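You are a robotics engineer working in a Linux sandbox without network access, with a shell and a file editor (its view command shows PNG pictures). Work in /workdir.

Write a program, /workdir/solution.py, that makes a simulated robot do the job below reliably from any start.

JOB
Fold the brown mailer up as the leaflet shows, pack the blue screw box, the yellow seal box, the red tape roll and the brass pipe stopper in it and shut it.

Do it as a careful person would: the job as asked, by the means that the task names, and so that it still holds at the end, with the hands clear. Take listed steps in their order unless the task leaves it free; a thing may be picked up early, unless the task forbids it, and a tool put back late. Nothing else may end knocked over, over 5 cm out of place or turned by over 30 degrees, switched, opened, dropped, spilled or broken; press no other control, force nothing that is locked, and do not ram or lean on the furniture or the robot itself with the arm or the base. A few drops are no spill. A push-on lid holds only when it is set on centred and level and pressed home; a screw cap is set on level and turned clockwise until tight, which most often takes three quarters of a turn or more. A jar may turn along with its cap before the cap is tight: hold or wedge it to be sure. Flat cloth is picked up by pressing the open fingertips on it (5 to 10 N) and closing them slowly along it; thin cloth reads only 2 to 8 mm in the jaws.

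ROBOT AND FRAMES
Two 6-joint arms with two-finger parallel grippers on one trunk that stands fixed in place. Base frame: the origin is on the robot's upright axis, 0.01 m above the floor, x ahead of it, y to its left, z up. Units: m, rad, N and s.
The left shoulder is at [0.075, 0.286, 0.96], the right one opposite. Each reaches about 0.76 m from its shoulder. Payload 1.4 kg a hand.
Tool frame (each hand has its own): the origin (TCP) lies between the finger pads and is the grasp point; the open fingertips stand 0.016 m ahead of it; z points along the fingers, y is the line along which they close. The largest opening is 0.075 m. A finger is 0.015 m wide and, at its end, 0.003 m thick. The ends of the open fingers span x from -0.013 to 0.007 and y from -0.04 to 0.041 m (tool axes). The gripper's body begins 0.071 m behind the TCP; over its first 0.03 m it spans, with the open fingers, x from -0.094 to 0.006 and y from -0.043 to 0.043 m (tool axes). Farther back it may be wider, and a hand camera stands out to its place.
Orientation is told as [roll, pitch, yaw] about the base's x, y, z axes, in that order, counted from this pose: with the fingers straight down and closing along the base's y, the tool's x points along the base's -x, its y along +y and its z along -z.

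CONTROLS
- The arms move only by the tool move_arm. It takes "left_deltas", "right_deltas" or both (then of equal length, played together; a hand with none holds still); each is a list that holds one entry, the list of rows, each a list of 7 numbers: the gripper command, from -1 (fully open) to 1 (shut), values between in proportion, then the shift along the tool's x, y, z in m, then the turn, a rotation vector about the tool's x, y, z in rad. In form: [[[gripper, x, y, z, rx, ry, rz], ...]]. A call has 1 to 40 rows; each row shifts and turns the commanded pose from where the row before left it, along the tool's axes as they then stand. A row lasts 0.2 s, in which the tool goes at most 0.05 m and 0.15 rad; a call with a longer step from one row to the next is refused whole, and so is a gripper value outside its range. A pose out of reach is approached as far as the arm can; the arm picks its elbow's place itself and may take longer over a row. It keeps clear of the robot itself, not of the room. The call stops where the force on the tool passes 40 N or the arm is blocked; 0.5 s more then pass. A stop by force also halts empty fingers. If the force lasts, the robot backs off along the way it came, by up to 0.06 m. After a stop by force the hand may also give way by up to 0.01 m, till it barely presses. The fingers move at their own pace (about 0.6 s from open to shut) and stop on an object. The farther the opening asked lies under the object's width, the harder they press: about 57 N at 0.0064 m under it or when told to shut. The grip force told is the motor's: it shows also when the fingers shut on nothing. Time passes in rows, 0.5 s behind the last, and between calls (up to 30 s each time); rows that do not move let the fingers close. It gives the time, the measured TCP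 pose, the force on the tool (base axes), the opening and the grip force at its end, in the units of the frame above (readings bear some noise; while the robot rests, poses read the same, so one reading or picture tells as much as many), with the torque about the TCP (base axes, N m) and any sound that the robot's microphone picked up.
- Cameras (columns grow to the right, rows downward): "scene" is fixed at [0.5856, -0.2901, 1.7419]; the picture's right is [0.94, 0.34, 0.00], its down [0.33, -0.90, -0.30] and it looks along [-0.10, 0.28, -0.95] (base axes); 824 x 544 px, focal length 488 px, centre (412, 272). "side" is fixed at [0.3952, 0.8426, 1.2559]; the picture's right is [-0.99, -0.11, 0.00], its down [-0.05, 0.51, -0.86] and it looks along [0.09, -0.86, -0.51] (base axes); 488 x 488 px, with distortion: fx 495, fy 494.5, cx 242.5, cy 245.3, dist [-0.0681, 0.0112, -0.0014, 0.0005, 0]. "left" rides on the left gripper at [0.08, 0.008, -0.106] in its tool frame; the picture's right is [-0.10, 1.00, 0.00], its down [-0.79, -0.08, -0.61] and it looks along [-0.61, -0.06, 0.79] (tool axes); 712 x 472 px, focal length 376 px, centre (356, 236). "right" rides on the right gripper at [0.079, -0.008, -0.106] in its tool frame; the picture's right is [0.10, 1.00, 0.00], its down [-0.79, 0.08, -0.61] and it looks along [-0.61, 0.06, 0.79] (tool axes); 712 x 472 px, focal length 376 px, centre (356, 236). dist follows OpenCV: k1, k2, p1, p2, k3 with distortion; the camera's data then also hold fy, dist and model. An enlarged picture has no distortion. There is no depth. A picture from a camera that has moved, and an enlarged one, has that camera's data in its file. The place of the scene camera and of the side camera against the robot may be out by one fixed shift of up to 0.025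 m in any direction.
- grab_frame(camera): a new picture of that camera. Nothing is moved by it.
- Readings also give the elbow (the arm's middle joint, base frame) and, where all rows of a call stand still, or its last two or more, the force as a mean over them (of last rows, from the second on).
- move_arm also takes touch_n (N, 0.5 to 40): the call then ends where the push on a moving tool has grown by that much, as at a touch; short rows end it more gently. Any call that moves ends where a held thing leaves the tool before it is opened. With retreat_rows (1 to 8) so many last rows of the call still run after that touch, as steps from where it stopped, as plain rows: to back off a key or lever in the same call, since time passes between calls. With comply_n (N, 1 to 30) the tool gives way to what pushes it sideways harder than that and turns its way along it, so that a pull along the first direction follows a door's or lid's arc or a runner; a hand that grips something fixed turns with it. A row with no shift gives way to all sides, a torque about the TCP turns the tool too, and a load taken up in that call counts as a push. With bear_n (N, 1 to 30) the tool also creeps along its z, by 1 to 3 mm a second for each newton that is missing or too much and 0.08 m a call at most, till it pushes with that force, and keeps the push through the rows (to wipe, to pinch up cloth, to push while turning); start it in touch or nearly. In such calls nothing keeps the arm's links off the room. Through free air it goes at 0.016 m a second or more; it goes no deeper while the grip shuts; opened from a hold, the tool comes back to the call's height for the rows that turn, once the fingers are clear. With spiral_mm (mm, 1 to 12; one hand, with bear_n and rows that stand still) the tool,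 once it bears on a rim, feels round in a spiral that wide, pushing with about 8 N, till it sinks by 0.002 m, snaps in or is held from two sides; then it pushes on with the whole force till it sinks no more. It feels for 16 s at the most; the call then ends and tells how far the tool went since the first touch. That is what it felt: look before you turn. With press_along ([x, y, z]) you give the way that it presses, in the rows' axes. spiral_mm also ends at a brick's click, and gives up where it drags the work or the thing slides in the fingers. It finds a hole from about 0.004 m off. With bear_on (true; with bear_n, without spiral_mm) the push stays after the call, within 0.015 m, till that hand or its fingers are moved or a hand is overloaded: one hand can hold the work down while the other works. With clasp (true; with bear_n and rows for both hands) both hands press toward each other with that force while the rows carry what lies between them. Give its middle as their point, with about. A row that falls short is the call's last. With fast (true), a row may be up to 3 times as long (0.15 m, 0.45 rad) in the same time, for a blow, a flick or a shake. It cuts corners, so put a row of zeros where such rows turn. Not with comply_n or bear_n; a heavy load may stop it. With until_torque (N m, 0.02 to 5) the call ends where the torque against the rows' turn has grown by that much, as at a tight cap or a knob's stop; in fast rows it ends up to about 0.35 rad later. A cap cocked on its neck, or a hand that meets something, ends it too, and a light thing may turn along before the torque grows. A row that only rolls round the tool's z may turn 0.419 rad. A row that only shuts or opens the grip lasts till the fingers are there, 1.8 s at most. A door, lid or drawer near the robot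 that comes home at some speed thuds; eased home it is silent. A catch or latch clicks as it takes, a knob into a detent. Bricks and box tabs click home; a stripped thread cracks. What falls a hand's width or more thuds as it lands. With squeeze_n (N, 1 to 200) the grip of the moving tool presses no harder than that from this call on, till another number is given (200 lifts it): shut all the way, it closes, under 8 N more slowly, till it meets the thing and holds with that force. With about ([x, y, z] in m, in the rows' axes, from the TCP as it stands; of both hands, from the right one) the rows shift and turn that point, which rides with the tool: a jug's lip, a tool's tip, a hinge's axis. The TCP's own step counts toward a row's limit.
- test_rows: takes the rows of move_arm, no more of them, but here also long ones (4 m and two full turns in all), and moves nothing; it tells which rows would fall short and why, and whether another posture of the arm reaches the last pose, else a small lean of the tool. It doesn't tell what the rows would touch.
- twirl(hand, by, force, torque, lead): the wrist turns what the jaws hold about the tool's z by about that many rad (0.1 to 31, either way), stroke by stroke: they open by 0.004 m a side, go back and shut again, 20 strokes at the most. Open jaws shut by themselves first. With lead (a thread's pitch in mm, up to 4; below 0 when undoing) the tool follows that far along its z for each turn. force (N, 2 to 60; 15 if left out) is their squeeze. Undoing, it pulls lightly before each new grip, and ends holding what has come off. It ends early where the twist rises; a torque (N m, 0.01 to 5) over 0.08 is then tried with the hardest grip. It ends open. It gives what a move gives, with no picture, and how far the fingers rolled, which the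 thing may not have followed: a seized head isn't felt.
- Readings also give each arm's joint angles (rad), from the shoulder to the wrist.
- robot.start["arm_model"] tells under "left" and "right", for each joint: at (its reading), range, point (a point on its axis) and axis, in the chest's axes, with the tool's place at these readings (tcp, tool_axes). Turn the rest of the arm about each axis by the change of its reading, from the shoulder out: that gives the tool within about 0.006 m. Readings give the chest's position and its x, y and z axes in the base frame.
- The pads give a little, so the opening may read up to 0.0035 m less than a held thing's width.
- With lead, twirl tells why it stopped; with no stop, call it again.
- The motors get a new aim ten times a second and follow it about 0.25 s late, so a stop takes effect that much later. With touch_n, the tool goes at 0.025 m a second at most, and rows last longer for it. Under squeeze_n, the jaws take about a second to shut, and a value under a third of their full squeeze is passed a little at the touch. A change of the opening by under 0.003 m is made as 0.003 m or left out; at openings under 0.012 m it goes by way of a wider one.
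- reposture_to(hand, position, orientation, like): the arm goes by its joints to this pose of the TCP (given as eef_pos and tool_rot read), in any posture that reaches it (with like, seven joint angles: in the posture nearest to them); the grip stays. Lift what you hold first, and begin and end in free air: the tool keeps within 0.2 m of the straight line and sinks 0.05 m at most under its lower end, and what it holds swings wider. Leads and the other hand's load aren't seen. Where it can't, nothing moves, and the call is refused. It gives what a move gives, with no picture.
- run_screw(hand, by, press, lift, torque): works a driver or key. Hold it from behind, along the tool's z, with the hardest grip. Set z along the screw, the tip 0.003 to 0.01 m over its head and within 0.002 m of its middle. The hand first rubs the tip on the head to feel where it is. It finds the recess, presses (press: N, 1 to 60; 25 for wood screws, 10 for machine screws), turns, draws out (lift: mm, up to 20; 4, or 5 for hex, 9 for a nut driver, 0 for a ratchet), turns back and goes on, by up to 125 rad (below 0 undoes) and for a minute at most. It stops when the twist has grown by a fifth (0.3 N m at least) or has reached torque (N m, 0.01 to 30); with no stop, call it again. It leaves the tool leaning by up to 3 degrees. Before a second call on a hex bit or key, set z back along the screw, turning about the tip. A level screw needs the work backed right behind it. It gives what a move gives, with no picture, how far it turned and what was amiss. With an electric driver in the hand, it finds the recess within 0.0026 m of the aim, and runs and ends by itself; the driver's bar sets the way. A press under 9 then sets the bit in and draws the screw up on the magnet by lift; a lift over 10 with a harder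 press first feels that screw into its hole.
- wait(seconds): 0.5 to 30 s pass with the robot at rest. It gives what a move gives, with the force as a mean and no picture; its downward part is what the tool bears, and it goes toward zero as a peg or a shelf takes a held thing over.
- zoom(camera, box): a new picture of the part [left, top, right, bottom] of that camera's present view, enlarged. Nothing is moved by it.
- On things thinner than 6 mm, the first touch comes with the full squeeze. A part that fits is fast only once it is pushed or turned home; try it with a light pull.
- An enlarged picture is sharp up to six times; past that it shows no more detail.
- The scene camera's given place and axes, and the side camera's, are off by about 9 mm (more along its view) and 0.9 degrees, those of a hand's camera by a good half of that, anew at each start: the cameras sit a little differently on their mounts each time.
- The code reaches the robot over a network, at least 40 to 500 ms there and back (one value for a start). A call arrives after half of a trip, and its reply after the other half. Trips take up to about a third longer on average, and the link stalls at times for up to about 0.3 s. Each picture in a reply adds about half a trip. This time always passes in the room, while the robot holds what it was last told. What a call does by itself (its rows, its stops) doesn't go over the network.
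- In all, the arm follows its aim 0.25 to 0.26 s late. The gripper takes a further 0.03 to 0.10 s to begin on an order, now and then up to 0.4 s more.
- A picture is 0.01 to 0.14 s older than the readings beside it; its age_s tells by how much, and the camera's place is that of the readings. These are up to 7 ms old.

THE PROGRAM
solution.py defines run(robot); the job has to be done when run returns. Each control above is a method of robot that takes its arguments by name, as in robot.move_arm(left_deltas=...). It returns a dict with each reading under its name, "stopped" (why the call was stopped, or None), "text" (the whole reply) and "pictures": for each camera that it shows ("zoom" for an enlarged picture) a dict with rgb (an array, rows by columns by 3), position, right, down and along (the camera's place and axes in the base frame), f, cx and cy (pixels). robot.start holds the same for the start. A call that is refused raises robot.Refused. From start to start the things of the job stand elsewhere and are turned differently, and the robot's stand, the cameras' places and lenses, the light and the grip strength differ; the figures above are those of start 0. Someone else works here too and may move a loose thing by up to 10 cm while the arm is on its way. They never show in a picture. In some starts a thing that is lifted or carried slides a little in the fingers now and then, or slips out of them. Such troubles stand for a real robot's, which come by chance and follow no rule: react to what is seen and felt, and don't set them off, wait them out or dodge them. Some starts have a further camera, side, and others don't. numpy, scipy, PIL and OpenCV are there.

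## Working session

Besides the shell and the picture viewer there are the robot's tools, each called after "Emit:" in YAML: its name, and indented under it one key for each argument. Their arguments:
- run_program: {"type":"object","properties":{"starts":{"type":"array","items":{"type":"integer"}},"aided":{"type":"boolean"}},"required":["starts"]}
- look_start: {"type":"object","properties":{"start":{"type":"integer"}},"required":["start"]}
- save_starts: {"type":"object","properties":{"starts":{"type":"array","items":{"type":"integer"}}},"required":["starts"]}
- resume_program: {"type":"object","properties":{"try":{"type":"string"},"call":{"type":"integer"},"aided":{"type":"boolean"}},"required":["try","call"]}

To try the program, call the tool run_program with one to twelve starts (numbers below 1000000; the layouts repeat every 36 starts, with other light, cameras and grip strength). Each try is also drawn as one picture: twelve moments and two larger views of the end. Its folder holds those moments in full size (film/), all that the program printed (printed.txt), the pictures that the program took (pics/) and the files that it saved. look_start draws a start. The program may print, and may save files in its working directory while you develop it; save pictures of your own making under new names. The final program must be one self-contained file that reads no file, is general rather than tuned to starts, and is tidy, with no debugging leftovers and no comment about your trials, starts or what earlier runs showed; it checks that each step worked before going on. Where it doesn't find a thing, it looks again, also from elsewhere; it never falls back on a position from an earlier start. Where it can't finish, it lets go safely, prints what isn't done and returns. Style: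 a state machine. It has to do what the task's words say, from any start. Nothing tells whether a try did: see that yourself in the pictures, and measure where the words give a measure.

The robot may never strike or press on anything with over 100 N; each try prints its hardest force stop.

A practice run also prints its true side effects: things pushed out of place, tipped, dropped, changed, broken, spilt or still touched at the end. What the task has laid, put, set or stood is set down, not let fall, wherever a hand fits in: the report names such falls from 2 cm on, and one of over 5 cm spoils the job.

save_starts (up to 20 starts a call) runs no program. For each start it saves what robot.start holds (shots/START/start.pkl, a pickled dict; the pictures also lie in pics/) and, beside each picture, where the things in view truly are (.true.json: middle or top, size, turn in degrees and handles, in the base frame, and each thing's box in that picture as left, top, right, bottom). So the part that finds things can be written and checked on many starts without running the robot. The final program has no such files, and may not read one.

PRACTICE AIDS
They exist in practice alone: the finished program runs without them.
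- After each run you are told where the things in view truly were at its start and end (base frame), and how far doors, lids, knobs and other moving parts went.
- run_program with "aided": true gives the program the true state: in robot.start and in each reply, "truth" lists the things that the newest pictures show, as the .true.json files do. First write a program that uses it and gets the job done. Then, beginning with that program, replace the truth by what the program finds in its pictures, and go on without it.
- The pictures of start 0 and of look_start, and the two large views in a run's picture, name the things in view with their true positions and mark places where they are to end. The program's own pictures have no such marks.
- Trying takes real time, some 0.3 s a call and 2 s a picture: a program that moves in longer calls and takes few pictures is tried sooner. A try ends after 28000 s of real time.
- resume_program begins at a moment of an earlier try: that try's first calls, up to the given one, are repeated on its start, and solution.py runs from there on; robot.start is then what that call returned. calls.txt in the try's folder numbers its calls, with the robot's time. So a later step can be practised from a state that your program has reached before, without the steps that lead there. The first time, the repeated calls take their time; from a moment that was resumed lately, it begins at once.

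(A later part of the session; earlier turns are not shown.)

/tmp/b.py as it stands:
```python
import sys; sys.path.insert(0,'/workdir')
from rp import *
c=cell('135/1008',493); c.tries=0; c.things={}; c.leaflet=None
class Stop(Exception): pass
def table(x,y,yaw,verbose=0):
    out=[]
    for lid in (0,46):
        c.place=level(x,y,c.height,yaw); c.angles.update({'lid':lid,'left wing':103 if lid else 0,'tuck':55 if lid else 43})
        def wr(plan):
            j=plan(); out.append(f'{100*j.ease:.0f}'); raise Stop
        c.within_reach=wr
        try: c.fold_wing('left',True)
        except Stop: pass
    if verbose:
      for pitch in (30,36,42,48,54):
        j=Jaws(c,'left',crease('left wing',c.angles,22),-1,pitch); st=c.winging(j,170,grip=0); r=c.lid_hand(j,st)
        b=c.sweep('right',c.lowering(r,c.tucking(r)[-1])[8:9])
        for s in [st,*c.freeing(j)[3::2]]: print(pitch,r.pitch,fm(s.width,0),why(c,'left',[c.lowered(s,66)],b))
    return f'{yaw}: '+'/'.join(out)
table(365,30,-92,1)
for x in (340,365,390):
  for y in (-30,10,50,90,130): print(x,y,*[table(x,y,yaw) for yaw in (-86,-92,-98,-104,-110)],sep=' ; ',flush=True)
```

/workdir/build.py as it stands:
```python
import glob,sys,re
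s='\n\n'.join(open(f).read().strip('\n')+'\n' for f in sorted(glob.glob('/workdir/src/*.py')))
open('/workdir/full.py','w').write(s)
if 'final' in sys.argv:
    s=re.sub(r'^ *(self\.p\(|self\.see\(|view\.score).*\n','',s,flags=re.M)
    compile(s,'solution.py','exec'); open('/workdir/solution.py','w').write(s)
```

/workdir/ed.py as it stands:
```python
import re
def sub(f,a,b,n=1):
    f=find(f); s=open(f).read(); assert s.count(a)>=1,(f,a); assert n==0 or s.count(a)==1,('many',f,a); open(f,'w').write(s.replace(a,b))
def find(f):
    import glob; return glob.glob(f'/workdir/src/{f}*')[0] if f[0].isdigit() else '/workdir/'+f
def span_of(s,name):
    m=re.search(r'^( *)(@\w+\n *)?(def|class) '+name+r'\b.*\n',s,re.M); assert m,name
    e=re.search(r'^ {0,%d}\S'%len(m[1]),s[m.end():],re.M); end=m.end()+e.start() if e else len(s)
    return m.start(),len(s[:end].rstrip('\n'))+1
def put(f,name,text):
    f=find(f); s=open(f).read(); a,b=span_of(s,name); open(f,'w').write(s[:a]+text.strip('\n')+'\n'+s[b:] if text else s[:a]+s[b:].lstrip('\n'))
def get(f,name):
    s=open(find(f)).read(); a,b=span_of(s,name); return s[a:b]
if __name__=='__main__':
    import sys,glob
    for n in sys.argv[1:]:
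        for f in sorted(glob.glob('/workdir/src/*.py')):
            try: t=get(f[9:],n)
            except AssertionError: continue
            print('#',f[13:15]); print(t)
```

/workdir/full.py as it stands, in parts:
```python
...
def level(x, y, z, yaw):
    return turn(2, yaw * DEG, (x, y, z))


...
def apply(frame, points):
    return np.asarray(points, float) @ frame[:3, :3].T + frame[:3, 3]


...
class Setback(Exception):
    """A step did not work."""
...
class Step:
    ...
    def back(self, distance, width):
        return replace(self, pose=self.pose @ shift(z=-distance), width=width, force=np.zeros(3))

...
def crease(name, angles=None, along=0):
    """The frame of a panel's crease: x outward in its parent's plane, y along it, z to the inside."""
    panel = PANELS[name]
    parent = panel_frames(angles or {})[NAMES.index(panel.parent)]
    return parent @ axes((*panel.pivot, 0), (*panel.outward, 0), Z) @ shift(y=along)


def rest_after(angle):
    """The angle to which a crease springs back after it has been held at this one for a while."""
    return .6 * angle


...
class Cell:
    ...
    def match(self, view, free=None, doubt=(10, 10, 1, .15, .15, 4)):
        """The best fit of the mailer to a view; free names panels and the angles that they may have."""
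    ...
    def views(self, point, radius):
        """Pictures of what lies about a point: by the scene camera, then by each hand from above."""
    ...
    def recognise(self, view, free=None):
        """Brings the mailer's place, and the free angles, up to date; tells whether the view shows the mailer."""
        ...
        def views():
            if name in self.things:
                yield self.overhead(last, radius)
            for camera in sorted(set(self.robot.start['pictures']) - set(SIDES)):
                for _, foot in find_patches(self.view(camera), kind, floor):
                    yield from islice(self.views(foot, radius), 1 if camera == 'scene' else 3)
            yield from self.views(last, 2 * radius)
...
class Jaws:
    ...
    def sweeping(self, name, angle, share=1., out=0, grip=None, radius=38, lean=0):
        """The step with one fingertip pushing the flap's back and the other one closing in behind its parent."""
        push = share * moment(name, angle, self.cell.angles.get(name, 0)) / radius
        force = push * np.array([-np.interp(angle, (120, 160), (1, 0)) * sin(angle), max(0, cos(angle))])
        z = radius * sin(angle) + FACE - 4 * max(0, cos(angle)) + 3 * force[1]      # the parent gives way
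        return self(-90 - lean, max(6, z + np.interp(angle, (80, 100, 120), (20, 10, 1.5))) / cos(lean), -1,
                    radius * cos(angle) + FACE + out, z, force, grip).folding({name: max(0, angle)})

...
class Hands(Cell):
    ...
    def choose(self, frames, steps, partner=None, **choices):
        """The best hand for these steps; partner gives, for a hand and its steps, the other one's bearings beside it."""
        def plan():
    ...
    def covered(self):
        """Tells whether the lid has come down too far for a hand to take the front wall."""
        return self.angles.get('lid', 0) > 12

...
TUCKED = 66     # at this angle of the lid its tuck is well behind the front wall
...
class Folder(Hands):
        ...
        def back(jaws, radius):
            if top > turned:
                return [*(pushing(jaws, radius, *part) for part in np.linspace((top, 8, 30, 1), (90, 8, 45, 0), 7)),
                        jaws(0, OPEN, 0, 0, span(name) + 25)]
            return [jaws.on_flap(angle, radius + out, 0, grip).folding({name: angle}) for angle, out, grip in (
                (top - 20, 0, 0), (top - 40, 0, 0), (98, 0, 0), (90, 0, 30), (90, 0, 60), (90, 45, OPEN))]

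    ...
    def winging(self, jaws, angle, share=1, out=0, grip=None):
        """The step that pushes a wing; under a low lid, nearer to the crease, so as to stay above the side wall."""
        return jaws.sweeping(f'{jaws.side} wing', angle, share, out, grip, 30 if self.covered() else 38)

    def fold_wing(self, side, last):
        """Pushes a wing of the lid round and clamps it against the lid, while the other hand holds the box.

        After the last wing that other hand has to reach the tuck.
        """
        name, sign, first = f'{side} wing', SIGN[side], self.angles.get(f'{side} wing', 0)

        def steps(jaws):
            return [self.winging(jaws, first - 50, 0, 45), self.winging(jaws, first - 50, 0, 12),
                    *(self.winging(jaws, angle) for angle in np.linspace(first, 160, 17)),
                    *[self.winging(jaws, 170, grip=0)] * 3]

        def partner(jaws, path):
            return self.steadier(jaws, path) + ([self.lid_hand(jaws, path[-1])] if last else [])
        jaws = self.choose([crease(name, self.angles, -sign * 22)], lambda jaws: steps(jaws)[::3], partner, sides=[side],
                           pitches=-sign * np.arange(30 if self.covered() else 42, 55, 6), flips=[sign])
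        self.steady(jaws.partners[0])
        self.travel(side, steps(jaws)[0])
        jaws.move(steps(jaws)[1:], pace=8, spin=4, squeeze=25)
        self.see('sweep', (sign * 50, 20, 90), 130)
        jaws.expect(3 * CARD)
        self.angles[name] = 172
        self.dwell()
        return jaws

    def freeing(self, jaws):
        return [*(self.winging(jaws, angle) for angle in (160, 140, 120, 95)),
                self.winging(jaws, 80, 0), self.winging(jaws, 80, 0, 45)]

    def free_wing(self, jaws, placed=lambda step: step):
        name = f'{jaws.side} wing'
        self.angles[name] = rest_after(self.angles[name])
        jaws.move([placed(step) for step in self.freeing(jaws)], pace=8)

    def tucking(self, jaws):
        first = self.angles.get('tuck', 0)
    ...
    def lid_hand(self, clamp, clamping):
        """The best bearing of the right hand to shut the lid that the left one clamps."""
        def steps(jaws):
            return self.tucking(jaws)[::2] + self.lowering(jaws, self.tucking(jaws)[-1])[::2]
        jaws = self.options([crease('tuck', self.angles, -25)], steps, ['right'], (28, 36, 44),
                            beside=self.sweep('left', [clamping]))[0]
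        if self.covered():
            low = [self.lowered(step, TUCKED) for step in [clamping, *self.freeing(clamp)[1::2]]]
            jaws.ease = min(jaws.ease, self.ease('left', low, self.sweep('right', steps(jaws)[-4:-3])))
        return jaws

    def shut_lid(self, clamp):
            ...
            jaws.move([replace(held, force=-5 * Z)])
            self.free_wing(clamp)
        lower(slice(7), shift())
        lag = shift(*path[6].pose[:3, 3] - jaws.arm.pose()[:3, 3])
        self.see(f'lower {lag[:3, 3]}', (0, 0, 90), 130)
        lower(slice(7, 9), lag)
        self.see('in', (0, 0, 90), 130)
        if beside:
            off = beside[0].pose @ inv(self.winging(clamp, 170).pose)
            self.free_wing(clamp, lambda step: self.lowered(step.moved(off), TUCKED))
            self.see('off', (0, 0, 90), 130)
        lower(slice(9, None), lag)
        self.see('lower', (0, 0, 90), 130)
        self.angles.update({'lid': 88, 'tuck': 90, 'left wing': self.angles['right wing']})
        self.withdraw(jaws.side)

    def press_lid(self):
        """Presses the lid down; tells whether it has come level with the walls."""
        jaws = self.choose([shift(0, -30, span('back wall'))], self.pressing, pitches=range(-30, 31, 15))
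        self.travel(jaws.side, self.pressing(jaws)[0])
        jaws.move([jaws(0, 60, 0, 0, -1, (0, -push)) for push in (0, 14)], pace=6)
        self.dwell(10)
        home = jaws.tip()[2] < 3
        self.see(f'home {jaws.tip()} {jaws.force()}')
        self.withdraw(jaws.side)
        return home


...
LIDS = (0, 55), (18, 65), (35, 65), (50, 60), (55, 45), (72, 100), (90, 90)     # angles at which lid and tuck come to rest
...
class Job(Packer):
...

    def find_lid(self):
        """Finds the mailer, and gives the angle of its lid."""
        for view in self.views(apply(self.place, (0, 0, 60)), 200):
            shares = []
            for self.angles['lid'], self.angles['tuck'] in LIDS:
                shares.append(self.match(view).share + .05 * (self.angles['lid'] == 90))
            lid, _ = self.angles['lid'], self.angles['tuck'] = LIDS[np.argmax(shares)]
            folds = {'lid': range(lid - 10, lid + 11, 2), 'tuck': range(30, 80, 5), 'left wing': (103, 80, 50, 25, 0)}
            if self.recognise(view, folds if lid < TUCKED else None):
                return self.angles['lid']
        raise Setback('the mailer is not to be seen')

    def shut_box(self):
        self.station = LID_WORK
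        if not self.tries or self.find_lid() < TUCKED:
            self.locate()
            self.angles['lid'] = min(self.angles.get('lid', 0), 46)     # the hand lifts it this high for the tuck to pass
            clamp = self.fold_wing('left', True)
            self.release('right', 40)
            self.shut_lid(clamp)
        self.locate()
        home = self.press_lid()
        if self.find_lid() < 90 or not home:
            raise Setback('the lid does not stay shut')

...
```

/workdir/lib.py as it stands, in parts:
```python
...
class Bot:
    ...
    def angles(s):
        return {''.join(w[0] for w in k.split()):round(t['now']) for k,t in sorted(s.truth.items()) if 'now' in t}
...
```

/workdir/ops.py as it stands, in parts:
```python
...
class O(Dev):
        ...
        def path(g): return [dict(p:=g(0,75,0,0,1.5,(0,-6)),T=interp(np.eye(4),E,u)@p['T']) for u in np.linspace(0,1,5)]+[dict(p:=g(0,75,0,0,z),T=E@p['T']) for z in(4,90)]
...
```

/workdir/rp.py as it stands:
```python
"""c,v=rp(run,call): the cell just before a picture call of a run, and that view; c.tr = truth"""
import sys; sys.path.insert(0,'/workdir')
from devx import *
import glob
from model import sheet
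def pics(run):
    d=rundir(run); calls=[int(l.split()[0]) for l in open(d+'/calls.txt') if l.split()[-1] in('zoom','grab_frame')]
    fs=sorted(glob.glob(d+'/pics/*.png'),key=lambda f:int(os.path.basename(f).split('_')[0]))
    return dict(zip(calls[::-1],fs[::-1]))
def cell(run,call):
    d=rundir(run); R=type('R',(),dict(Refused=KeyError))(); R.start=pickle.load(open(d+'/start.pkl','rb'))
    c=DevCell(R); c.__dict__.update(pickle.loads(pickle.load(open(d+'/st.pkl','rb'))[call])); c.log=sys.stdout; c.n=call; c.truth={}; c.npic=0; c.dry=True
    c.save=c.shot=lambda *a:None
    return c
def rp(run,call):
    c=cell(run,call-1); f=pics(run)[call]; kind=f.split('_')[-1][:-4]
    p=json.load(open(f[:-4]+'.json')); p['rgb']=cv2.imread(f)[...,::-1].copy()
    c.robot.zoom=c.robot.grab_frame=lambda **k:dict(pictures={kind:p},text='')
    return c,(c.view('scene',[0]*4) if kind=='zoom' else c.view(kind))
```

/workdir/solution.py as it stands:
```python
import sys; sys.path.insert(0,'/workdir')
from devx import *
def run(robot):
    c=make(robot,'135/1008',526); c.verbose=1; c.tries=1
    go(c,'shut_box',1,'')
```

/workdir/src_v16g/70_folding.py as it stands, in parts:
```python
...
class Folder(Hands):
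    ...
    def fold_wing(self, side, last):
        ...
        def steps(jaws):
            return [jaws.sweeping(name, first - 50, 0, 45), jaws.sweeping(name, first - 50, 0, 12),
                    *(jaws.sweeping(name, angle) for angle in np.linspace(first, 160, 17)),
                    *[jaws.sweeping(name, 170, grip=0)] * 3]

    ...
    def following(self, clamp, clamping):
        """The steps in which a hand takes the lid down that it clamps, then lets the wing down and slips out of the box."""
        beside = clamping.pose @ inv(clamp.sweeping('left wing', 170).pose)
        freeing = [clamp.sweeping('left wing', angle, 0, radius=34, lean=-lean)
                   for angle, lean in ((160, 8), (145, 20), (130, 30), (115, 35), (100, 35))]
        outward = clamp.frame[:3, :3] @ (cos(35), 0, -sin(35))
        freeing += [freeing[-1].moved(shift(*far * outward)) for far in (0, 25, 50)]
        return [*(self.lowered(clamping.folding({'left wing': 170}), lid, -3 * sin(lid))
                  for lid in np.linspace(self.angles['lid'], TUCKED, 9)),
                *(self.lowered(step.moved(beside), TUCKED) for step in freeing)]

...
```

View /workdir/pics/m.png

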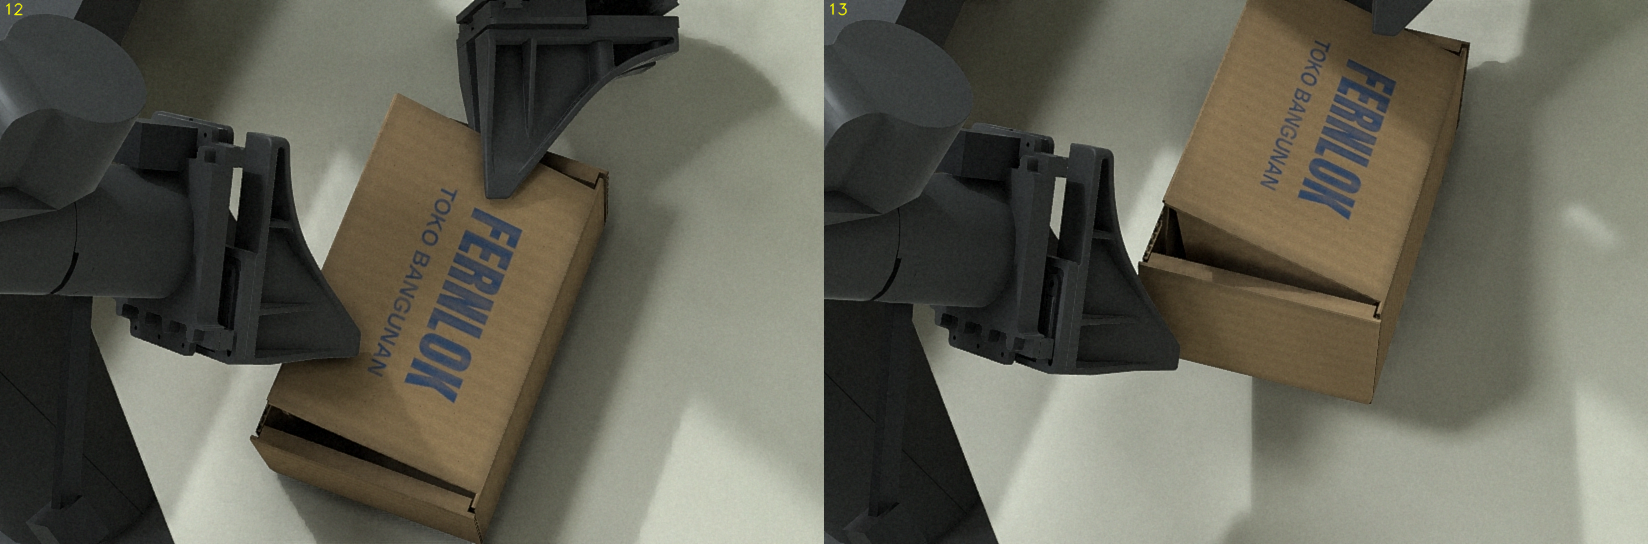

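```bash
cd /workdir && python3 - <<'E'
from ed import *
put('70','winging','')
sub('70','self.winging(jaws, ','jaws.sweeping(name, ',0)
sub('70','self.winging(clamp, ',"clamp.sweeping('left wing', ")
put('70','freeing','''
    def freeing(self, jaws):
        """The steps that let a wing spring back; under a low lid the finger dips over the side wall for that."""
        name = f'{jaws.side} wing'
        if self.covered():
            steps = [jaws.sweeping(name, angle, radius=32, lean=160 - angle) for angle in (155, 142, 130, 118)]
            return [*steps, steps[-1].back(60, steps[-1].width)]
        return [*(jaws.sweeping(name, angle) for angle in (160, 140, 120, 95)),
                jaws.sweeping(name, 80, 0), jaws.sweeping(name, 80, 0, 45)]
''')
sub('70','''        jaws = self.choose([crease(name, self.angles, -sign * 22)], lambda jaws: steps(jaws)[::3], partner, sides=[side],
                           pitches=-sign * np.arange(30 if self.covered() else 42, 55, 6), flips=[sign])''','''        along, least = (0, 24) if self.covered() else (22, 42)
        jaws = self.choose([crease(name, self.angles, -sign * along)], lambda jaws: steps(jaws)[::3], partner, sides=[side],
                           pitches=-sign * np.arange(least, least + 13, 6), flips=[sign])''')
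sub('70',"[clamping, *self.freeing(clamp)[1::2]]","[clamping, *self.freeing(clamp)[2:]]")
E
python3 build.py; sed -i 's/c.winging(j,170,grip=0)/j.sweeping("left wing",170,grip=0)/; s/c.angles,22)/c.angles,0)/; s/c.freeing(j)\[3::2\]/c.freeing(j)[3:]/; s/(30,36,42,48,54)/(24,30,36,42)/' /tmp/b.py; python3 /tmp/b.py
```

```text
24 36 0 lee -0.01(J4-@0o) trunk 48 oth 48 clut 958 card 22:low/17@0 q 51 146 -87 29 95 51 146 -87 29 95
24 36 43 lee 0.81(J5-@0o) trunk 85 oth 62 clut 958 card 36:llw/17@0 q 24 124 12 50 39 24 124 12 50 39
24 36 43 lee 0.77(J5-@0o) trunk 107 oth 94 clut 958 card 88:l/17@0 q 16 122 28 48 30 16 122 28 48 30
30 36 0 lee -0.05(J4-@0o) trunk 40 oth 40 clut 958 card 23:lwt/17@0 q 49 151 -89 36 95 49 151 -89 36 95
30 36 43 lee 0.76(J3+@0) trunk 72 oth 62 clut 958 card 34:llw/17@0 q 19 131 4 55 44 19 131 4 55 44
30 36 43 lee 0.78(J3+@0) trunk 92 oth 91 clut 958 card 84:l/17@0 q 9 130 19 52 36 9 130 19 52 36
36 36 0 lee -0.09(J4-@0o) trunk 30 oth 30 clut 958 card 19:l/18@0 q 47 155 -92 44 95 47 155 -92 44 95
36 36 43 lee 0.66(J3+@0) trunk 59 oth 59 clut 958 card 31:llw/17@0 q 15 137 -4 60 49 15 137 -4 60 49
36 36 43 lee 0.65(J3+@0) trunk 78 oth 78 clut 958 card 81:l/17@0 q 3 137 11 57 42 3 137 11 57 42
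42 36 0 lee -0.13(J4-@0o) trunk 16 oth 16 clut 958 card 16:l/18@0 q 45 159 -94 52 96 45 159 -94 52 96
42 36 43 lee 0.57(J3+@0) trunk 48 oth 48 clut 958 card 29:llw/17@0 q 12 142 -11 66 52 12 142 -11 66 52
42 36 43 lee 0.53(J3+@0) trunk 63 oth 63 clut 958 card 79:l/17@0 q -3 144 4 62 47 -3 144 4 62 47
340 ; -30 ; -86: -105/-132 ; -92: 8/-117 ; -98: 12/-2 ; -104: 11/11 ; -110: 8/8
340 ; 10 ; -86: 8/-134 ; -92: 13/-115 ; -98: 12/4 ; -104: 11/11 ; -110: 8/8
340 ; 50 ; -86: 17/-128 ; -92: 13/-6 ; -98: 12/12 ; -104: 11/11 ; -110: 8/8
340 ; 90 ; -86: 17/-110 ; -92: 13/13 ; -98: 11/12 ; -104: 11/11 ; -110: 8/8
340 ; 130 ; -86: -113/6 ; -92: 13/12 ; -98: 11/12 ; -104: 10/11 ; -110: 3/8
365 ; -30 ; -86: -2/-120 ; -92: 11/-106 ; -98: 24/9 ; -104: 25/23 ; -110: 16/24
365 ; 10 ; -86: 10/-121 ; -92: 24/-4 ; -98: 25/15 ; -104: 25/26 ; -110: 13/24
365 ; 50 ; -86: 10/-115 ; -92: 27/6 ; -98: 25/24 ; -104: 19/26 ; -110: 7/21
365 ; 90 ; -86: -113/-0 ; -92: 21/19 ; -98: 26/26 ; -104: 17/19 ; -110: -2/15
365 ; 130 ; -86: -113/19 ; -92: 3/23 ; -98: 22/17 ; -104: 7/14 ; -110: -114/18
390 ; -30 ; -86: 0/-109 ; -92: 12/3 ; -98: 27/16 ; -104: 20/31 ; -110: -113/29
390 ; 10 ; -86: -5/-109 ; -92: 20/6 ; -98: 30/21 ; -104: 20/29 ; -110: -116/29
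390 ; 50 ; -86: -115/-5 ; -92: 12/16 ; -98: 29/29 ; -104: 14/28 ; -110: -121/20
390 ; 90 ; -86: -113/10 ; -92: -113/28 ; -98: 22/26 ; -104: 4/19 ; -110: -126/15
390 ; 130 ; -86: -113/26 ; -92: -113/24 ; -98: 10/18 ; -104: -108/14 ; -110: -130/18
```

```bash
cd /workdir && python3 - <<'E'
from ed import *
sub('70','radius=32, lean=160','lean=160')
E
./rs 135/1008 526 shut_box 1 "" "c.verbose=1; c.tries=1"
```

```text
(no output)
```

Emit:
resume_program:
  try: "135_start1008"
  call: 526
  aided: true

```text
start 1008: the program ran to its end; ended at 1740 s after 35 calls; force stops 0; side effects: none; picture: runs/143_start1008/film.png
truly, at the start (base frame, m): brown mailer middle [0.387, 0.088, 0.747], turned -18.0 degrees; blue screw box middle [0.653, -0.206, 0.758], turned -65.0 degrees; brown mailer inside top [0.388, 0.092, 0.749], turned -18.0 degrees; yellow seal box middle [0.685, -0.127, 0.758], turned -65.0 degrees; red tape roll middle [0.57, -0.169, 0.758], turned -69.0 degrees; brass pipe stopper middle [0.589, -0.241, 0.76], turned -69.0 degrees; brown mailer left outer wall middle [0.267, 0.126, 0.747], turned to -0.0 degrees (shut 90.0, open 0.0); brown mailer left front ear middle [0.251, 0.039, 0.747], turned to -0.0 degrees (shut 90.0, open 0.0); brown mailer left wall top middle [0.232, 0.137, 0.747], turned to 0.0 degrees (shut 90.0, open 0.0); brown mailer front wall middle [0.36, 0.004, 0.747], turned to 0.0 degrees (shut 90.0, open 0.0); brown mailer left back ear middle [0.304, 0.206, 0.747], turned to 0.0 degrees (shut 90.0, open 0.0); brown mailer back wall middle [0.414, 0.173, 0.747], turned to -0.0 degrees (shut 90.0, open 0.0); brown mailer left inner wall middle [0.199, 0.148, 0.747], turned to 0.0 degrees (shut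 90.0, open 0.0); brown mailer right outer wall middle [0.507, 0.05, 0.747], turned to -0.0 degrees (shut 90.0, open 0.0); brown mailer left lid wing middle [0.339, 0.288, 0.747], turned to 0.0 degrees (shut 90.0, open 0.0); brown mailer right front ear middle [0.47, -0.03, 0.747], turned to -0.0 degrees (shut 90.0, open 0.0)
truly, at the end (base frame, m): brown mailer middle [0.367, 0.035, 0.747], turned -94.0 degrees; blue screw box middle [0.635, -0.202, 0.758], turned -62.0 degrees; red tape roll middle [0.566, -0.163, 0.758], turned -70.0 degrees; brass pipe stopper middle [0.589, -0.236, 0.76], turned -75.0 degrees; brown mailer left wall top middle [0.374, 0.124, 0.812], turned to 88.9 degrees (shut 90.0, open 0.0); brown mailer left outer wall middle [0.374, 0.128, 0.78], turned to 89.6 degrees (shut 90.0, open 0.0); brown mailer left inner wall middle [0.373, 0.121, 0.78], turned to 90.5 degrees (shut 90.0, open 0.0); brown mailer left lid wing middle [0.374, 0.111, 0.787], turned to 103.2 degrees (shut 90.0, open 0.0); brown mailer right wall top middle [0.361, -0.055, 0.812], turned to 88.4 degrees (shut 90.0, open 0.0); brown mailer right outer wall middle [0.36, -0.059, 0.78], turned to 89.6 degrees (shut 90.0, open 0.0); brown mailer right inner wall middle [0.361, -0.052, 0.78], turned to 91.0 degrees (shut 90.0, open 0.0); brown mailer front wall middle [0.311, 0.039, 0.779], turned to 89.4 degrees (shut 90.0, open 0.0); brown mailer tuck flap middle [0.314, 0.038, 0.779], turned to 88.1 degrees (shut 90.0, open 0.0); brown mailer right lid wing middle [0.363, -0.042, 0.786], turned to 102.1 degrees (shut 90.0, open 0.0)
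truly, parts that move: brown mailer left outer wall turns from 90 (shut) to 0 (open) degrees: -0 at the start, -0 to 89.6 on the way, 89.6 at the end; brown mailer left front ear turns from 90 (shut) to 0 (open) degrees: -0 at the start, -0 to -0 on the way, -0 at the end; brown mailer left wall top turns from 90 (shut) to 0 (open) degrees: 0 at the start, 0 to 89 on the way, 88.9 at the end; brown mailer front wall turns from 90 (shut) to 0 (open) degrees: 0 at the start, 0 to 90.9 on the way, 89.4 at the end; brown mailer left back ear turns from 90 (shut) to 0 (open) degrees: 0 at the start, 0 to 89.5 on the way, 89.5 at the end; brown mailer back wall turns from 90 (shut) to 0 (open) degrees: -0 at the start, -0 to 91.2 on the way, 90.9 at the end; brown mailer left inner wall turns from 90 (shut) to 0 (open) degrees: 0 at the start, 0 to 90.5 on the way, 90.5 at the end; brown mailer right outer wall turns from 90 (shut) to 0 (open) degrees: -0 at the start, -0 to 90.4 on the way, 89.6 at the end
The mailer is folded, packed and shut.
```

```bash
cd /workdir && ./sl 143_start1008 shut_box 60 200 | grep -v "^V[0-7] "
```

```text
== 526 shut_box
V8 c528 0.90/246 d -0 -0 -0 0 | llw103 l55 rlw102 tf45
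choose left -1 30 -82 9 111 ease 0.19 | -1 39 87 0 | -1 36 25 -22
 c530 take in -19.4 1.0 3.7 out 19.8 3.7 a0.0 w39.2 F 2 0 11
 c532 fold_wing in -33.1 -0.5 6.5 out -33.1 -0.5 a-90.3 w7.0 F 3 -2 1
S9 c534 sweep llw172 l47 rlw102 tf45 @-2 2 -1 y0 t0
tuck -1 36 0.19
 c540 shut_lid in -23.6 -17.2 28.5 out -42.8 -8.2 a-117.7 w41.4 F 5 -3 1
S10 c541 V llw172 l49 rlw102 tf115 @-1 8 -1 y5 t0
  c542 STOP stopped in row 5 (right hand): the held thing left the tool; the commanded pose is now the measured one
S11 c544 lower [ 2.7 -1.   1.1] llw172 l64 rlw102 tf114 @-1 9 -1 y5 t0
S12 c546 in llw172 l68 rlw102 tf114 @-1 10 -1 y5 t0
 c547 free_wing in 21.5 -24.2 33.0 out -12.9 -1.9 a-134.5 w50.6 F -1 1 -0
S13 c548 off llw103 l72 rlw102 tf103 @2 15 -1 y5 t0
S14 c550 lower llw103 l92 rlw102 tf88 @6 7 -1 y4 t0
V15 c554 0.87/235 d 5 5 0 4 | llw103 rlw102 tf88
choose left -1 0 0 -30 65 ease 0.33
 c556 press_lid in -26.9 0.3 -2.0 out 32.7 -1.5 a0.5 w59.6 F 1 1 15
S16 c558 home [ 2.8  1.3 -1.8] [ -0.9  -1.8 -15.1] llw103 l92 rlw102 tf88 @0 2 -1 y-0 t0
V17 c561 0.63/191 d 0 0 -0 0 | llw103 rlw102 tf88
V18 c561 0.69/179 d 0 0 -0 0 | llw103 rlw102 tf88
V19 c561 0.55/144 d 0 0 -0 -0 | llw103 rlw102 tf88
V20 c561 0.57/151 d 1 1 -0 0 | llw103 rlw102 tf88
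V21 c561 0.56/153 d 1 1 -0 0 | llw103 rlw102 tf88
V22 c561 0.76/202 d 0 0 -0 -0 | llw103 rlw102 tf88
V23 c561 0.84/223 d 0 0 -0 -0 | llw103 rlw102 tf88
V24 c561 0.84/223 d 0 0 -0 -0 | llw103 rlw102 tf88
```

```bash
cd /workdir && python3 - <<'E'
from ed import *
put('90','find_lid','''
    def find_lid(self):
        """Finds the mailer, and gives the angle of its lid."""
        rests = [(lid, tuck) for lid, tuck in LIDS if lid >= rest_after(self.angles.get('lid', 0) - 15)]
        for view in self.views(apply(self.place, (0, 0, 60)), 200):
            shares = []
            for self.angles['lid'], self.angles['tuck'] in rests:
                shares.append(self.match(view).share + .05 * (self.angles['lid'] == 90))
            lid, _ = self.angles['lid'], self.angles['tuck'] = rests[np.argmax(shares)]
            folds = {'lid': range(lid - 10, lid + 11, 2), 'tuck': range(30, 80, 5), 'left wing': (103, 80, 50, 25, 0)}
            if self.recognise(view, folds if lid < TUCKED else None):
                return self.angles['lid']
        raise Setback('the mailer is not to be seen')
''')
E
python3 build.py; grep -h " home " runs/1*/log.txt | sed 's/.*home//' | cut -c1-70 | awk '{printf "%s | ", $0} NR%2==0{print ""}' | head -30; cat t_shut.py; python3 ed.py views recognise locate match overhead
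cat > /tmp/b2.py <<'E'
import sys; sys.path.insert(0,'/workdir')
from rp import *
c=cell('135/1008',493); c.tries=0; c.things={}; c.leaflet=None
class Stop(Exception): pass
def table(x,y,yaw,verbose=0):
    out=[]
    for lid,w in ((0,0),(0,103),(10,103),(14,103),(25,103),(35,103),(46,103)):
        c.place=level(x,y,c.height,yaw); c.angles.update({'lid':lid,'left wing':w,'tuck':60 if w else 43})
        def wr(plan):
            j=plan(); out.append(f'{100*j.ease:.0f}'); raise Stop
        c.within_reach=wr
        try: c.fold_wing('left',True)
        except Stop: pass
    return f'{yaw}: '+'/'.join(out)
for x in (350,380):
  for y in (10,50,90): print(x,y,*[table(x,y,yaw) for yaw in (-92,-98,-104)],sep=' ; ',flush=True)
E
python3 /tmp/b2.py
```

```text
 [ 0.1 -0.2 -2.1] [  0.5   1.1 -16.5] liw87 llw103 lwt93 l91 rlw102 tf |  [ 0.9 -0.8 -1.6] [  1.7   0.4 -18.5] llw103 lwt82 l91 riw102 rlw102 r | 
 [ 0.2  0.4 -1.4] [  0.8  -1.8 -18.5] liw87 llw103 lwt93 l92 rlw102 tf |  [-0.3  1.8 -1.7] [  1.1  -0.3 -15.6] liw98 llw103 lwt81 l92 rlw102 rw | 
 [-1.1  0.5 -1.9] [  2.7  -0.5 -17.1] liw87 llw103 lwt92 l91 rlw102 rw |  [ 2.  -0.3 -2. ] [  0.3   1.  -18. ] liw87 llw103 lwt93 l92 rlw102 rw | 
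 [-1.1 -3.6  8. ] [ -0.3  -0.5 -32.4] liw87 llw103 lwt93 l83 rlw102 rw |  [ 2.3 -0.7  8.1] [ -2.   -2.1 -32.6] llw103 lwt93 l83 riw97 rlw102 rw | 
 [ 1.8 -1.6  8.2] [ -0.4  -1.  -32.7] llw103 lwt93 l83 riw97 rlw102 rw |  [ 2.5 -0.7  8. ] [ -0.9  -2.3 -34.4] llw103 lwt93 l83 riw97 rlw102 rw | 
 [ 1.3 -1.5 -2.3] [  0.3   1.3 -15.5] liw100 llw103 lwt79 l92 rlw102 r |  [ 0.5  0.1 -1.7] [  1.1   1.1 -16.9] llw103 lwt93 l91 riw87 rlw102 rw | 
 [ 1.1 -0.2 -1.9] [  0.5  -0.  -16. ] liw87 llw103 lwt92 l91 rlw102 tf |  [ 1.5  0.5 -1.2] [ -0.1  -0.4 -19.1] liw88 llw103 l91 rlw102 tf88 @-2 | 
 [-0.9  4.1 -2. ] [  1.7   0.2 -13.2] llw103 l91 rlw102 tf88 @6 8 -1 y |  [ 1.6  0.5 -2.1] [ -0.8  -0.5 -16.8] llw103 l91 rlw102 tf88 @3 5 -2 y | 
 [-0.  -0.7 -1.2] [  1.2   0.8 -16.4] llw103 l91 riw87 rlw102 rwt92 tf |  [ 0.6  0.7 -2.3] [  0.2  -0.6 -16. ] llw103 lwt92 l92 rlw102 tf88 @3  | 
 [ 1.3  0.5 -1. ] [ -1.1  -0.  -20.9] llw103 l91 rlw102 tf88 @-5 9 -1  |  [ 2.1 -5.4 -2.5] [ -0.7   0.8 -15.1] llw103 l91 rlw102 tf88 @13 11 -1 | 
 [-0.9  0.1 -3.5] [  0.7   0.5 -15. ] llw103 l91 rlw102 tf88 @-0 1 -2  |  [ 0.8  0.8 -2.5] [  0.1   0.4 -15.3] liw88 llw103 l91 rlw102 tf88 @3  | 
 [ 0.8  0.7 -1.1] [  1.3  -0.3 -16.8] llw103 l92 rlw102 tf88 @0 -1 -0  |  [-0.4 -0.2 -1.3] [  1.4   0.1 -14.6] liw88 llw103 lwt92 l92 rlw102 tf | 
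 [ 0.9  1.3 -2.1] [ -1.   -0.3 -14.7] llw103 l91 rlw102 tf88 @0 2 -1 y |  [ 1.4  2.  -1.9] [  0.2  -0.4 -10.5] liw88 llw103 l91 rlw102 tf88 @3  | 
 [ 1.3  2.4 -1.7] [ -0.   -0.5 -17.1] llw103 l91 rlw102 tf88 @2 2 -2 y |  [-2.3  6.5 -2.6] [-0.2  0.8 -7.9] llw103 l91 rlw102 tf88 @0 0 -2 y-0  | 
 [ 0.2  0.2 -2.8] [  1.9   1.3 -14.2] llw103 l91 rlw102 tf88 @1 2 -0 y |  [-1.5  0.7 -3.1] [  0.4  -1.8 -22.1] llw103 l91 rlw102 tf88 @4 0 -1 y | 
 [ 1.2  0.8 -1.4] [  0.9  -1.4 -21.2] llw103 l91 rlw102 tf88 @-0 0 -2  |  [ 1.2  2.3 -2.8] [ -1.3  -1.6 -16.7] llw103 l91 rlw102 tf88 @-1 1 -2  | 
 [-0.1  1.3 -1.5] [  1.   -0.5 -18.5] llw103 l91 rlw102 tf88 @1 2 -2 y |  [ 1.2  1.1 -1.7] [  0.9  -0.2 -15.7] llw103 l91 rlw102 tf88 @1 2 -1 y | 
 [ 1.8 -4.1  3.9] [ -1.7  -1.2 -22.1] llw103 l88 rlw102 tf26 @0 10 -1  |  [ 1.2  1.5 -2. ] [  1.3  -1.4 -14.4] llw103 l91 rlw102 tf88 @0 2 -1 y | 
 [ 0.9  2.3 -1.7] [  0.2  -0.  -14.3] llw103 l92 rlw102 tf88 @1 2 -1 y |  [ 2.6 -2.7  4.4] [ -2.6  -1.6 -23.6] llw103 l88 rlw102 tf25 @0 7 -1 y | 
 [-0.3 -2.8 -2.5] [  0.4  -0.5 -16.1] llw128 l91 rlw102 tf88 @-1 0 -0  |  [ 2.8  1.3 -1.8] [ -0.9  -1.8 -15.1] llw103 l92 rlw102 tf88 @0 2 -1 y | 
import sys; sys.path.insert(0,'/workdir')
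from rp import *
for d in sorted(sum((glob.glob(f'runs/{r}_*') for r in sys.argv[1:]),[])):
    if 'and shut' not in open(d+'/printed.txt').read(): continue
    run=d[5:].replace('_start','/'); call=max(pics(run)); c,v=rp(run,call); c.p=lambda *a:None
    sh=[]
    for c.angles['lid'],c.angles['tuck'] in LIDS: sh.append(c.match(v).share)
    print(run,fm(100*np.array(sh),0),'  margin',fm(100*(sh[-1]-max(sh[:-2])),0),fm(100*(sh[-1]-sh[-2]),0),flush=True)
# 50
    def views(self, point, radius):
        """Pictures of what lies about a point: by the scene camera, then by each hand from above."""
        self.park(*SIDES)
        yield self.overhead(point, radius)
        for side in SIDES:
            if self.hover(side, point, 200):
                view = self.view(side)
                self.park(side)
                yield view

# 50
    def recognise(self, view, free=None):
        """Brings the mailer's place, and the free angles, up to date; tells whether the view shows the mailer."""
        for doubt in (1, 4):
            fit = self.match(view, free, doubt=(10, 10, doubt, .15 * doubt, .15 * doubt, 4))
            if fit.share >= .5 and fit.matched.sum() >= 40:
                self.place = fit.place
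                self.angles.update({name: fit.angles[name] for name in free or () if fit.matched[family(name)].sum() > 5})
                return True
        return False

# 50
    def locate(self, free=None):
        """Finds the mailer again, with both hands out of the way."""
        if not any(self.recognise(view, free) for view in self.views(apply(self.place, (0, 50, 30)), 260)):
            raise Setback('the mailer is not to be seen')

# 50
    def match(self, view, free=None, doubt=(10, 10, 1, .15, .15, 4)):
        """The best fit of the mailer to a view; free names panels and the angles that they may have."""
        flat, fits = level(*self.place[:2, 3], self.height, heading(self.place)), []
        for reach, turns in ((0, [0]), (45, range(-12, 13, 2)), (150, range(-40, 41, 2))):
            place, angles = find_mailer(view, flat, self.angles, reach, turns) if reach else flat, dict(self.angles)
            if free:
                place = fit_mailer(view, place, angles, doubt, (), (14, 8, 4)).place
                for name, choices in free.items():
                    angles[name] = find_angle(view, place, angles, name, choices)
            fits.append(fit_mailer(view, place, angles, doubt, list(free or ()), (14, 8, 4, 3, 3)[bool(free):]))
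            if fits[-1].share > .75:
                break
        return max(fits, key=lambda fit: fit.share * fit.matched.sum() ** .5)

# 50
    def overhead(self, point, radius):
        """An enlarged picture from the scene camera of what lies within radius of a point."""
        picture = self.robot.start['pictures']['scene']
        size = np.array(picture['rgb'].shape[1::-1])
        x, y, depth = apply(inv(self.scene_error @ camera_pose(picture)), point)
        half = size / size[1] * min(radius * picture['f'] / depth, size[1] / 2 - 1)
        middle = np.clip([picture['cx'], picture['cy']] + picture['f'] * np.array([x, y]) / depth, half, size - half)
        return self.view('scene', [*middle - half, *middle + half])

350 ; 10 ; -92: 19/19/-1/-110/-110/-110/-110 ; -98: 17/17/-1/-28/3/9/9 ; -104: 16/16/-0/-28/3/18/18
350 ; 50 ; -92: 19/19/-0/-28/-1/-1/-1 ; -98: 17/17/-1/-28/3/18/18 ; -104: 16/16/-3/-28/3/18/18
350 ; 90 ; -92: 19/19/-1/-28/3/14/14 ; -98: 17/17/-0/-28/3/18/18 ; -104: 14/16/-2/-1/3/17/17
380 ; 10 ; -92: 25/25/-1/2/2/2/2 ; -98: 24/25/-0/-28/3/17/17 ; -104: 23/25/-1/-28/3/36/20
380 ; 50 ; -92: 20/21/-1/-28/3/12/12 ; -98: 30/30/-1/-28/3/30/20 ; -104: 19/25/-0/-28/3/28/20
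380 ; 90 ; -92: 7/8/-0/-28/3/25/20 ; -98: 22/28/-1/-28/3/26/20 ; -104: 10/24/-3/-28/3/19/19
```

```bash
cd /workdir && python3 - <<'E'
from ed import *
sub('90',"""            self.angles['lid'] = min(self.angles.get('lid', 0), 46)     # the hand lifts it this high for the tuck to pass
""","""            self.angles['lid'] = np.clip(self.angles['lid'], 28, 46) if self.covered() else 0     # where the hand holds it
""")
sub('70','home = jaws.tip()[2] < 3','home = jaws.tip()[2] < 1.5')
E
./rs 133/1008 484 shut_box 3 "" "c.verbose=1; c.tries=0"; python3 ed.py lift; cat dry.py
```

```text
# 70
    def lift(self, name):
        """Stands on the parent with one finger, catches the flap's edge with the other and tips it up."""
        top, press, squeeze = (48, 20, 10) if 'ear' in name else (41, 23, 14) if 'inner' in name else (48, 23, 18)
        length, top = span(name), top - max(0, self.angles.get(name, 0)) * .8
        width = min(OPEN, length + 16)
        inner, flat = (length - width) * .58, -CARD / width / DEG
        jaws = self.choose(grips(name), lambda jaws: [jaws(0, OPEN, -1, inner, HOVER)] + [
            jaws(tilt, length, -1, 0, FACE, (0, -press)) for tilt in (0, top)], pitches=range(-30, 31, 10))
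        self.travel(jaws.side, jaws(0, OPEN, -1, inner, HOVER))
        if not self.recognise(self.view(jaws.side)) or norm(jaws.tip(-1)[:2] - (inner, 0)) > 25:
            raise Setback('the blank is not where it was')
        tilt = flat - .8
        jaws.land(tilt, width, -1, inner)
        for _ in range(3):
            jaws.move([jaws(tilt, width, -1, inner, FACE, (0, -press))], pace=8)
            jaws.trim[2] -= np.clip((jaws.force()[2] + press) / STIFFNESS, -3, 3)
            if abs(jaws.tilt() - flat) < .8:
                break
            tilt -= np.clip(jaws.tilt() - flat, -1, 1)
        jaws.move([jaws(tilt + more, length - inner, -1, inner, FACE, (0, -press), length + 2)
                   for more in (0, 0, .3, .6)], squeeze=squeeze)
        width = jaws.arm.width
        jaws.move([jaws(top * part, width + (length - 3 - width) * part, -1, inner + (width - length) * part,
                        FACE + part, (-.2 * squeeze * sin(top * part), -press), 0)
                   for part in np.r_[-.02, np.linspace(.02, 1, 12)]], squeeze=squeeze)
        self.dwell()
        width, inner, rest = jaws.arm.width, jaws.tip(-1)[0] - 1, rest_after(top) - 4
        if width > length - 12:
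            back = [jaws(top + (rest - top) * part, width + (length + 3 - width) * part, -1, inner, FACE + 1,
                         (0, -press + (press - 3) * part)) for part in np.linspace(0, 1, 5)]
            back += [jaws(rest, length + 6, -1, inner - 1, 4), jaws(rest / 2, OPEN, -1, inner - 7, 10)]
        else:
            back = [jaws(jaws.tilt(), width, -1, inner, 20)]
        jaws.move(back + [jaws(0, OPEN, -1, -10, HOVER + 10)])
        self.recognise(self.view(jaws.side), {name: range(0, 90, 4)})

"""offline run of solution.py with a perfect arm and no vision"""
import sys,os; sys.path.insert(0,'/workdir'); os.makedirs('/tmp/dry',exist_ok=True); os.chdir('/tmp/dry')
from devx import *
def rec(c,v,free=None):
    for n in free or (): c.angles.setdefault(n,28)
    return True
class Fake:
    dry=True
    class Refused(Exception): pass
    def attach(s,c):
        s.c=c; s.T={h:a.order.copy() for h,a in c.arms.items()}; s.w={h:a.width for h,a in c.arms.items()}; s.t=0
        c.log=sys.stdout; c.verbose='v' in sys.argv
        Jaws.land=lambda j,t,w,f,x,z=FACE,y=0:j.move([j(t,w,f,x,z,y=y)]); Jaws.expect=lambda *a,**k:None; DevCell.save=lambda s:None; DevCell.see=lambda *a,**k:None
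        DevCell.recognise=rec; DevCell.view=lambda *a:None; DevCell.search=lambda c,n:c.park(*SIDES) or True; full.find_thing=lambda v,k,f:next(t for n,t in c.things.items() if KINDS[n] is k); DevCell.seat_lid=lambda c:c.press_lid() and None; DevCell.seat_lid.__name__='seat_lid'
        def mv(c,paths,**k):
            DevMixin.move(c,paths,**k)
            for h,p in paths.items(): c.arms[h].read=c.arms[h].tool(c.arms[h].aim([replace(p[-1],force=np.zeros(3))])[1][0])
        DevCell.move=mv
    def wait(s,**k): return s.move_arm()
    def move_arm(s,**k):
        r=dict(text='',stopped=None); s.c.heard+='click click'
        for h in SIDES:
            for row in k.get(h+'_deltas',[[]])[0]:
                assert norm(np.array(row[1:4]))<=.05 and norm(np.array(row[4:]))<=.15,row
                s.T[h]=s.T[h]@from_vector(np.array(row[1:])/np.repeat([.001,DEG],3)); s.w[h]=max(2.3,(1-row[0])*37.5)
            r.update({h+'_eef_pos':s.T[h][:3,3]/1000,h+'_tool_rot':Rotation.from_matrix(s.T[h][:3,:3]*[-1,1,-1]).as_euler('xyz'),h+'_ft_force':[0,0,6.],h+'_wrist_torque':[0,0,0.],h+'_width':s.w[h]/1000,h+'_grasp_force':0})
        return r
import time
if __name__=='__main__': import solution; t=time.time(); f=Fake(); solution.run(f); print('dry ok',f.c.n,round(time.time()-t))
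```

Emit:
resume_program:
  try: "133_start1008"
  call: 484
  aided: true

```text
start 1008: the program ran to its end; ended at 1626 s after 42 calls; force stops 0; side effects: none; picture: runs/144_start1008/film.png
truly, at the start (base frame, m): brown mailer middle [0.387, 0.088, 0.747], turned -18.0 degrees; blue screw box middle [0.653, -0.206, 0.758], turned -65.0 degrees; brown mailer inside top [0.388, 0.092, 0.749], turned -18.0 degrees; yellow seal box middle [0.685, -0.127, 0.758], turned -65.0 degrees; red tape roll middle [0.57, -0.169, 0.758], turned -69.0 degrees; brass pipe stopper middle [0.589, -0.241, 0.76], turned -69.0 degrees; brown mailer left outer wall middle [0.267, 0.126, 0.747], turned to -0.0 degrees (shut 90.0, open 0.0); brown mailer left front ear middle [0.251, 0.039, 0.747], turned to -0.0 degrees (shut 90.0, open 0.0); brown mailer left wall top middle [0.232, 0.137, 0.747], turned to 0.0 degrees (shut 90.0, open 0.0); brown mailer front wall middle [0.36, 0.004, 0.747], turned to 0.0 degrees (shut 90.0, open 0.0); brown mailer left back ear middle [0.304, 0.206, 0.747], turned to 0.0 degrees (shut 90.0, open 0.0); brown mailer back wall middle [0.414, 0.173, 0.747], turned to -0.0 degrees (shut 90.0, open 0.0); brown mailer left inner wall middle [0.199, 0.148, 0.747], turned to 0.0 degrees (shut 90.0, open 0.0); brown mailer right outer wall middle [0.507, 0.05, 0.747], turned to -0.0 degrees (shut 90.0, open 0.0); brown mailer left lid wing middle [0.339, 0.288, 0.747], turned to 0.0 degrees (shut 90.0, open 0.0); brown mailer right front ear middle [0.47, -0.03, 0.747], turned to -0.0 degrees (shut 90.0, open 0.0)
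truly, at the end (base frame, m): brown mailer middle [0.363, 0.042, 0.747], turned -97.0 degrees; blue screw box middle [0.635, -0.202, 0.758], turned -62.0 degrees; yellow seal box middle [0.383, -0.007, 0.757], turned -4.0 degrees; red tape roll middle [0.566, -0.163, 0.758], turned -70.0 degrees; brass pipe stopper middle [0.589, -0.236, 0.76], turned -75.0 degrees; brown mailer left wall top middle [0.374, 0.132, 0.812], turned to 89.1 degrees (shut 90.0, open 0.0); brown mailer left outer wall middle [0.374, 0.135, 0.78], turned to 89.6 degrees (shut 90.0, open 0.0); brown mailer left inner wall middle [0.373, 0.128, 0.78], turned to 90.3 degrees (shut 90.0, open 0.0); brown mailer left lid wing middle [0.373, 0.118, 0.787], turned to 103.2 degrees (shut 90.0, open 0.0); brown mailer right wall top middle [0.353, -0.047, 0.812], turned to 88.8 degrees (shut 90.0, open 0.0); brown mailer right front ear middle [0.321, -0.044, 0.779], turned to 89.5 degrees (shut 90.0, open 0.0); brown mailer front wall middle [0.307, 0.049, 0.779], turned to 89.3 degrees (shut 90.0, open 0.0); brown mailer tuck flap middle [0.31, 0.049, 0.779], turned to 88.3 degrees (shut 90.0, open 0.0); brown mailer right outer wall middle [0.352, -0.051, 0.78], turned to 89.6 degrees (shut 90.0, open 0.0); brown mailer right inner wall middle [0.353, -0.044, 0.78], turned to 90.6 degrees (shut 90.0, open 0.0); brown mailer right lid wing middle [0.355, -0.034, 0.786], turned to 102.1 degrees (shut 90.0, open 0.0)
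truly, parts that move: brown mailer left outer wall turns from 90 (shut) to 0 (open) degrees: -0 at the start, -0 to 89.6 on the way, 89.6 at the end; brown mailer left front ear turns from 90 (shut) to 0 (open) degrees: -0 at the start, -0 to -0 on the way, -0 at the end; brown mailer left wall top turns from 90 (shut) to 0 (open) degrees: 0 at the start, 0 to 89.2 on the way, 89.1 at the end; brown mailer front wall turns from 90 (shut) to 0 (open) degrees: 0 at the start, 0 to 90 on the way, 89.3 at the end; brown mailer left back ear turns from 90 (shut) to 0 (open) degrees: 0 at the start, 0 to 0 on the way, 0 at the end; brown mailer back wall turns from 90 (shut) to 0 (open) degrees: -0 at the start, -0 to 91.2 on the way, 91.1 at the end; brown mailer left inner wall turns from 90 (shut) to 0 (open) degrees: 0 at the start, 0 to 90.3 on the way, 90.3 at the end; brown mailer right outer wall turns from 90 (shut) to 0 (open) degrees: -0 at the start, -0 to 89.6 on the way, 89.6 at the end
The mailer is folded, packed and shut.
```

```bash
cd /workdir; grep -v "^V" runs/144_start1008/log.txt | cut -c1-150 | grep -v "^ c"
```

```text
== 484 shut_box
bring 366 72 -80 -> 365 50 -98 0.25
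tow 1 left 0 0.52
 lag -3 -0 3 |
 lag -2 0 1 |
choose left -1 48 -82 57 108 ease 0.25 | 1 -20 55 -56 | -1 36 25 57
  c494 travel err -12.3 10.0 -8.1 -1.6 -0.1 0.8
S2 c498 sweep llw172 tf42 @-0 -0 -1 y-0 t0 yellow:46 28 10/3/0
tuck -1 36 0.25
S3 c506 V llw172 l5 rlw102 tf115 @2 0 1 y2 t2 yellow:46 28 9/3/2
  c509 STOP stopped in row 4 (right hand): the held thing left the tool; the commanded pose is now the measured one
S4 c511 lower [3.4 0.9 3.6] llw103 l56 rlw102 tf114 @2 2 -1 y2 t0 yellow:46 27 10/3/0
S5 c513 in llw103 l71 rlw102 tf110 @3 6 -1 y2 t0 yellow:46 26 10/3/0
S6 c515 lower l91 rlw102 tf88 @9 0 -1 y1 t0 yellow:46 26 10/3/0
choose left -1 0 0 -30 65 ease 0.34
S8 c523 home [ 0.  -0.8 -2.1] [  1.4   0.1 -16.1] llw103 l91 rlw102 tf88 @1 1 -1 y-1 t0 yellow:46 26 10/3/0
```

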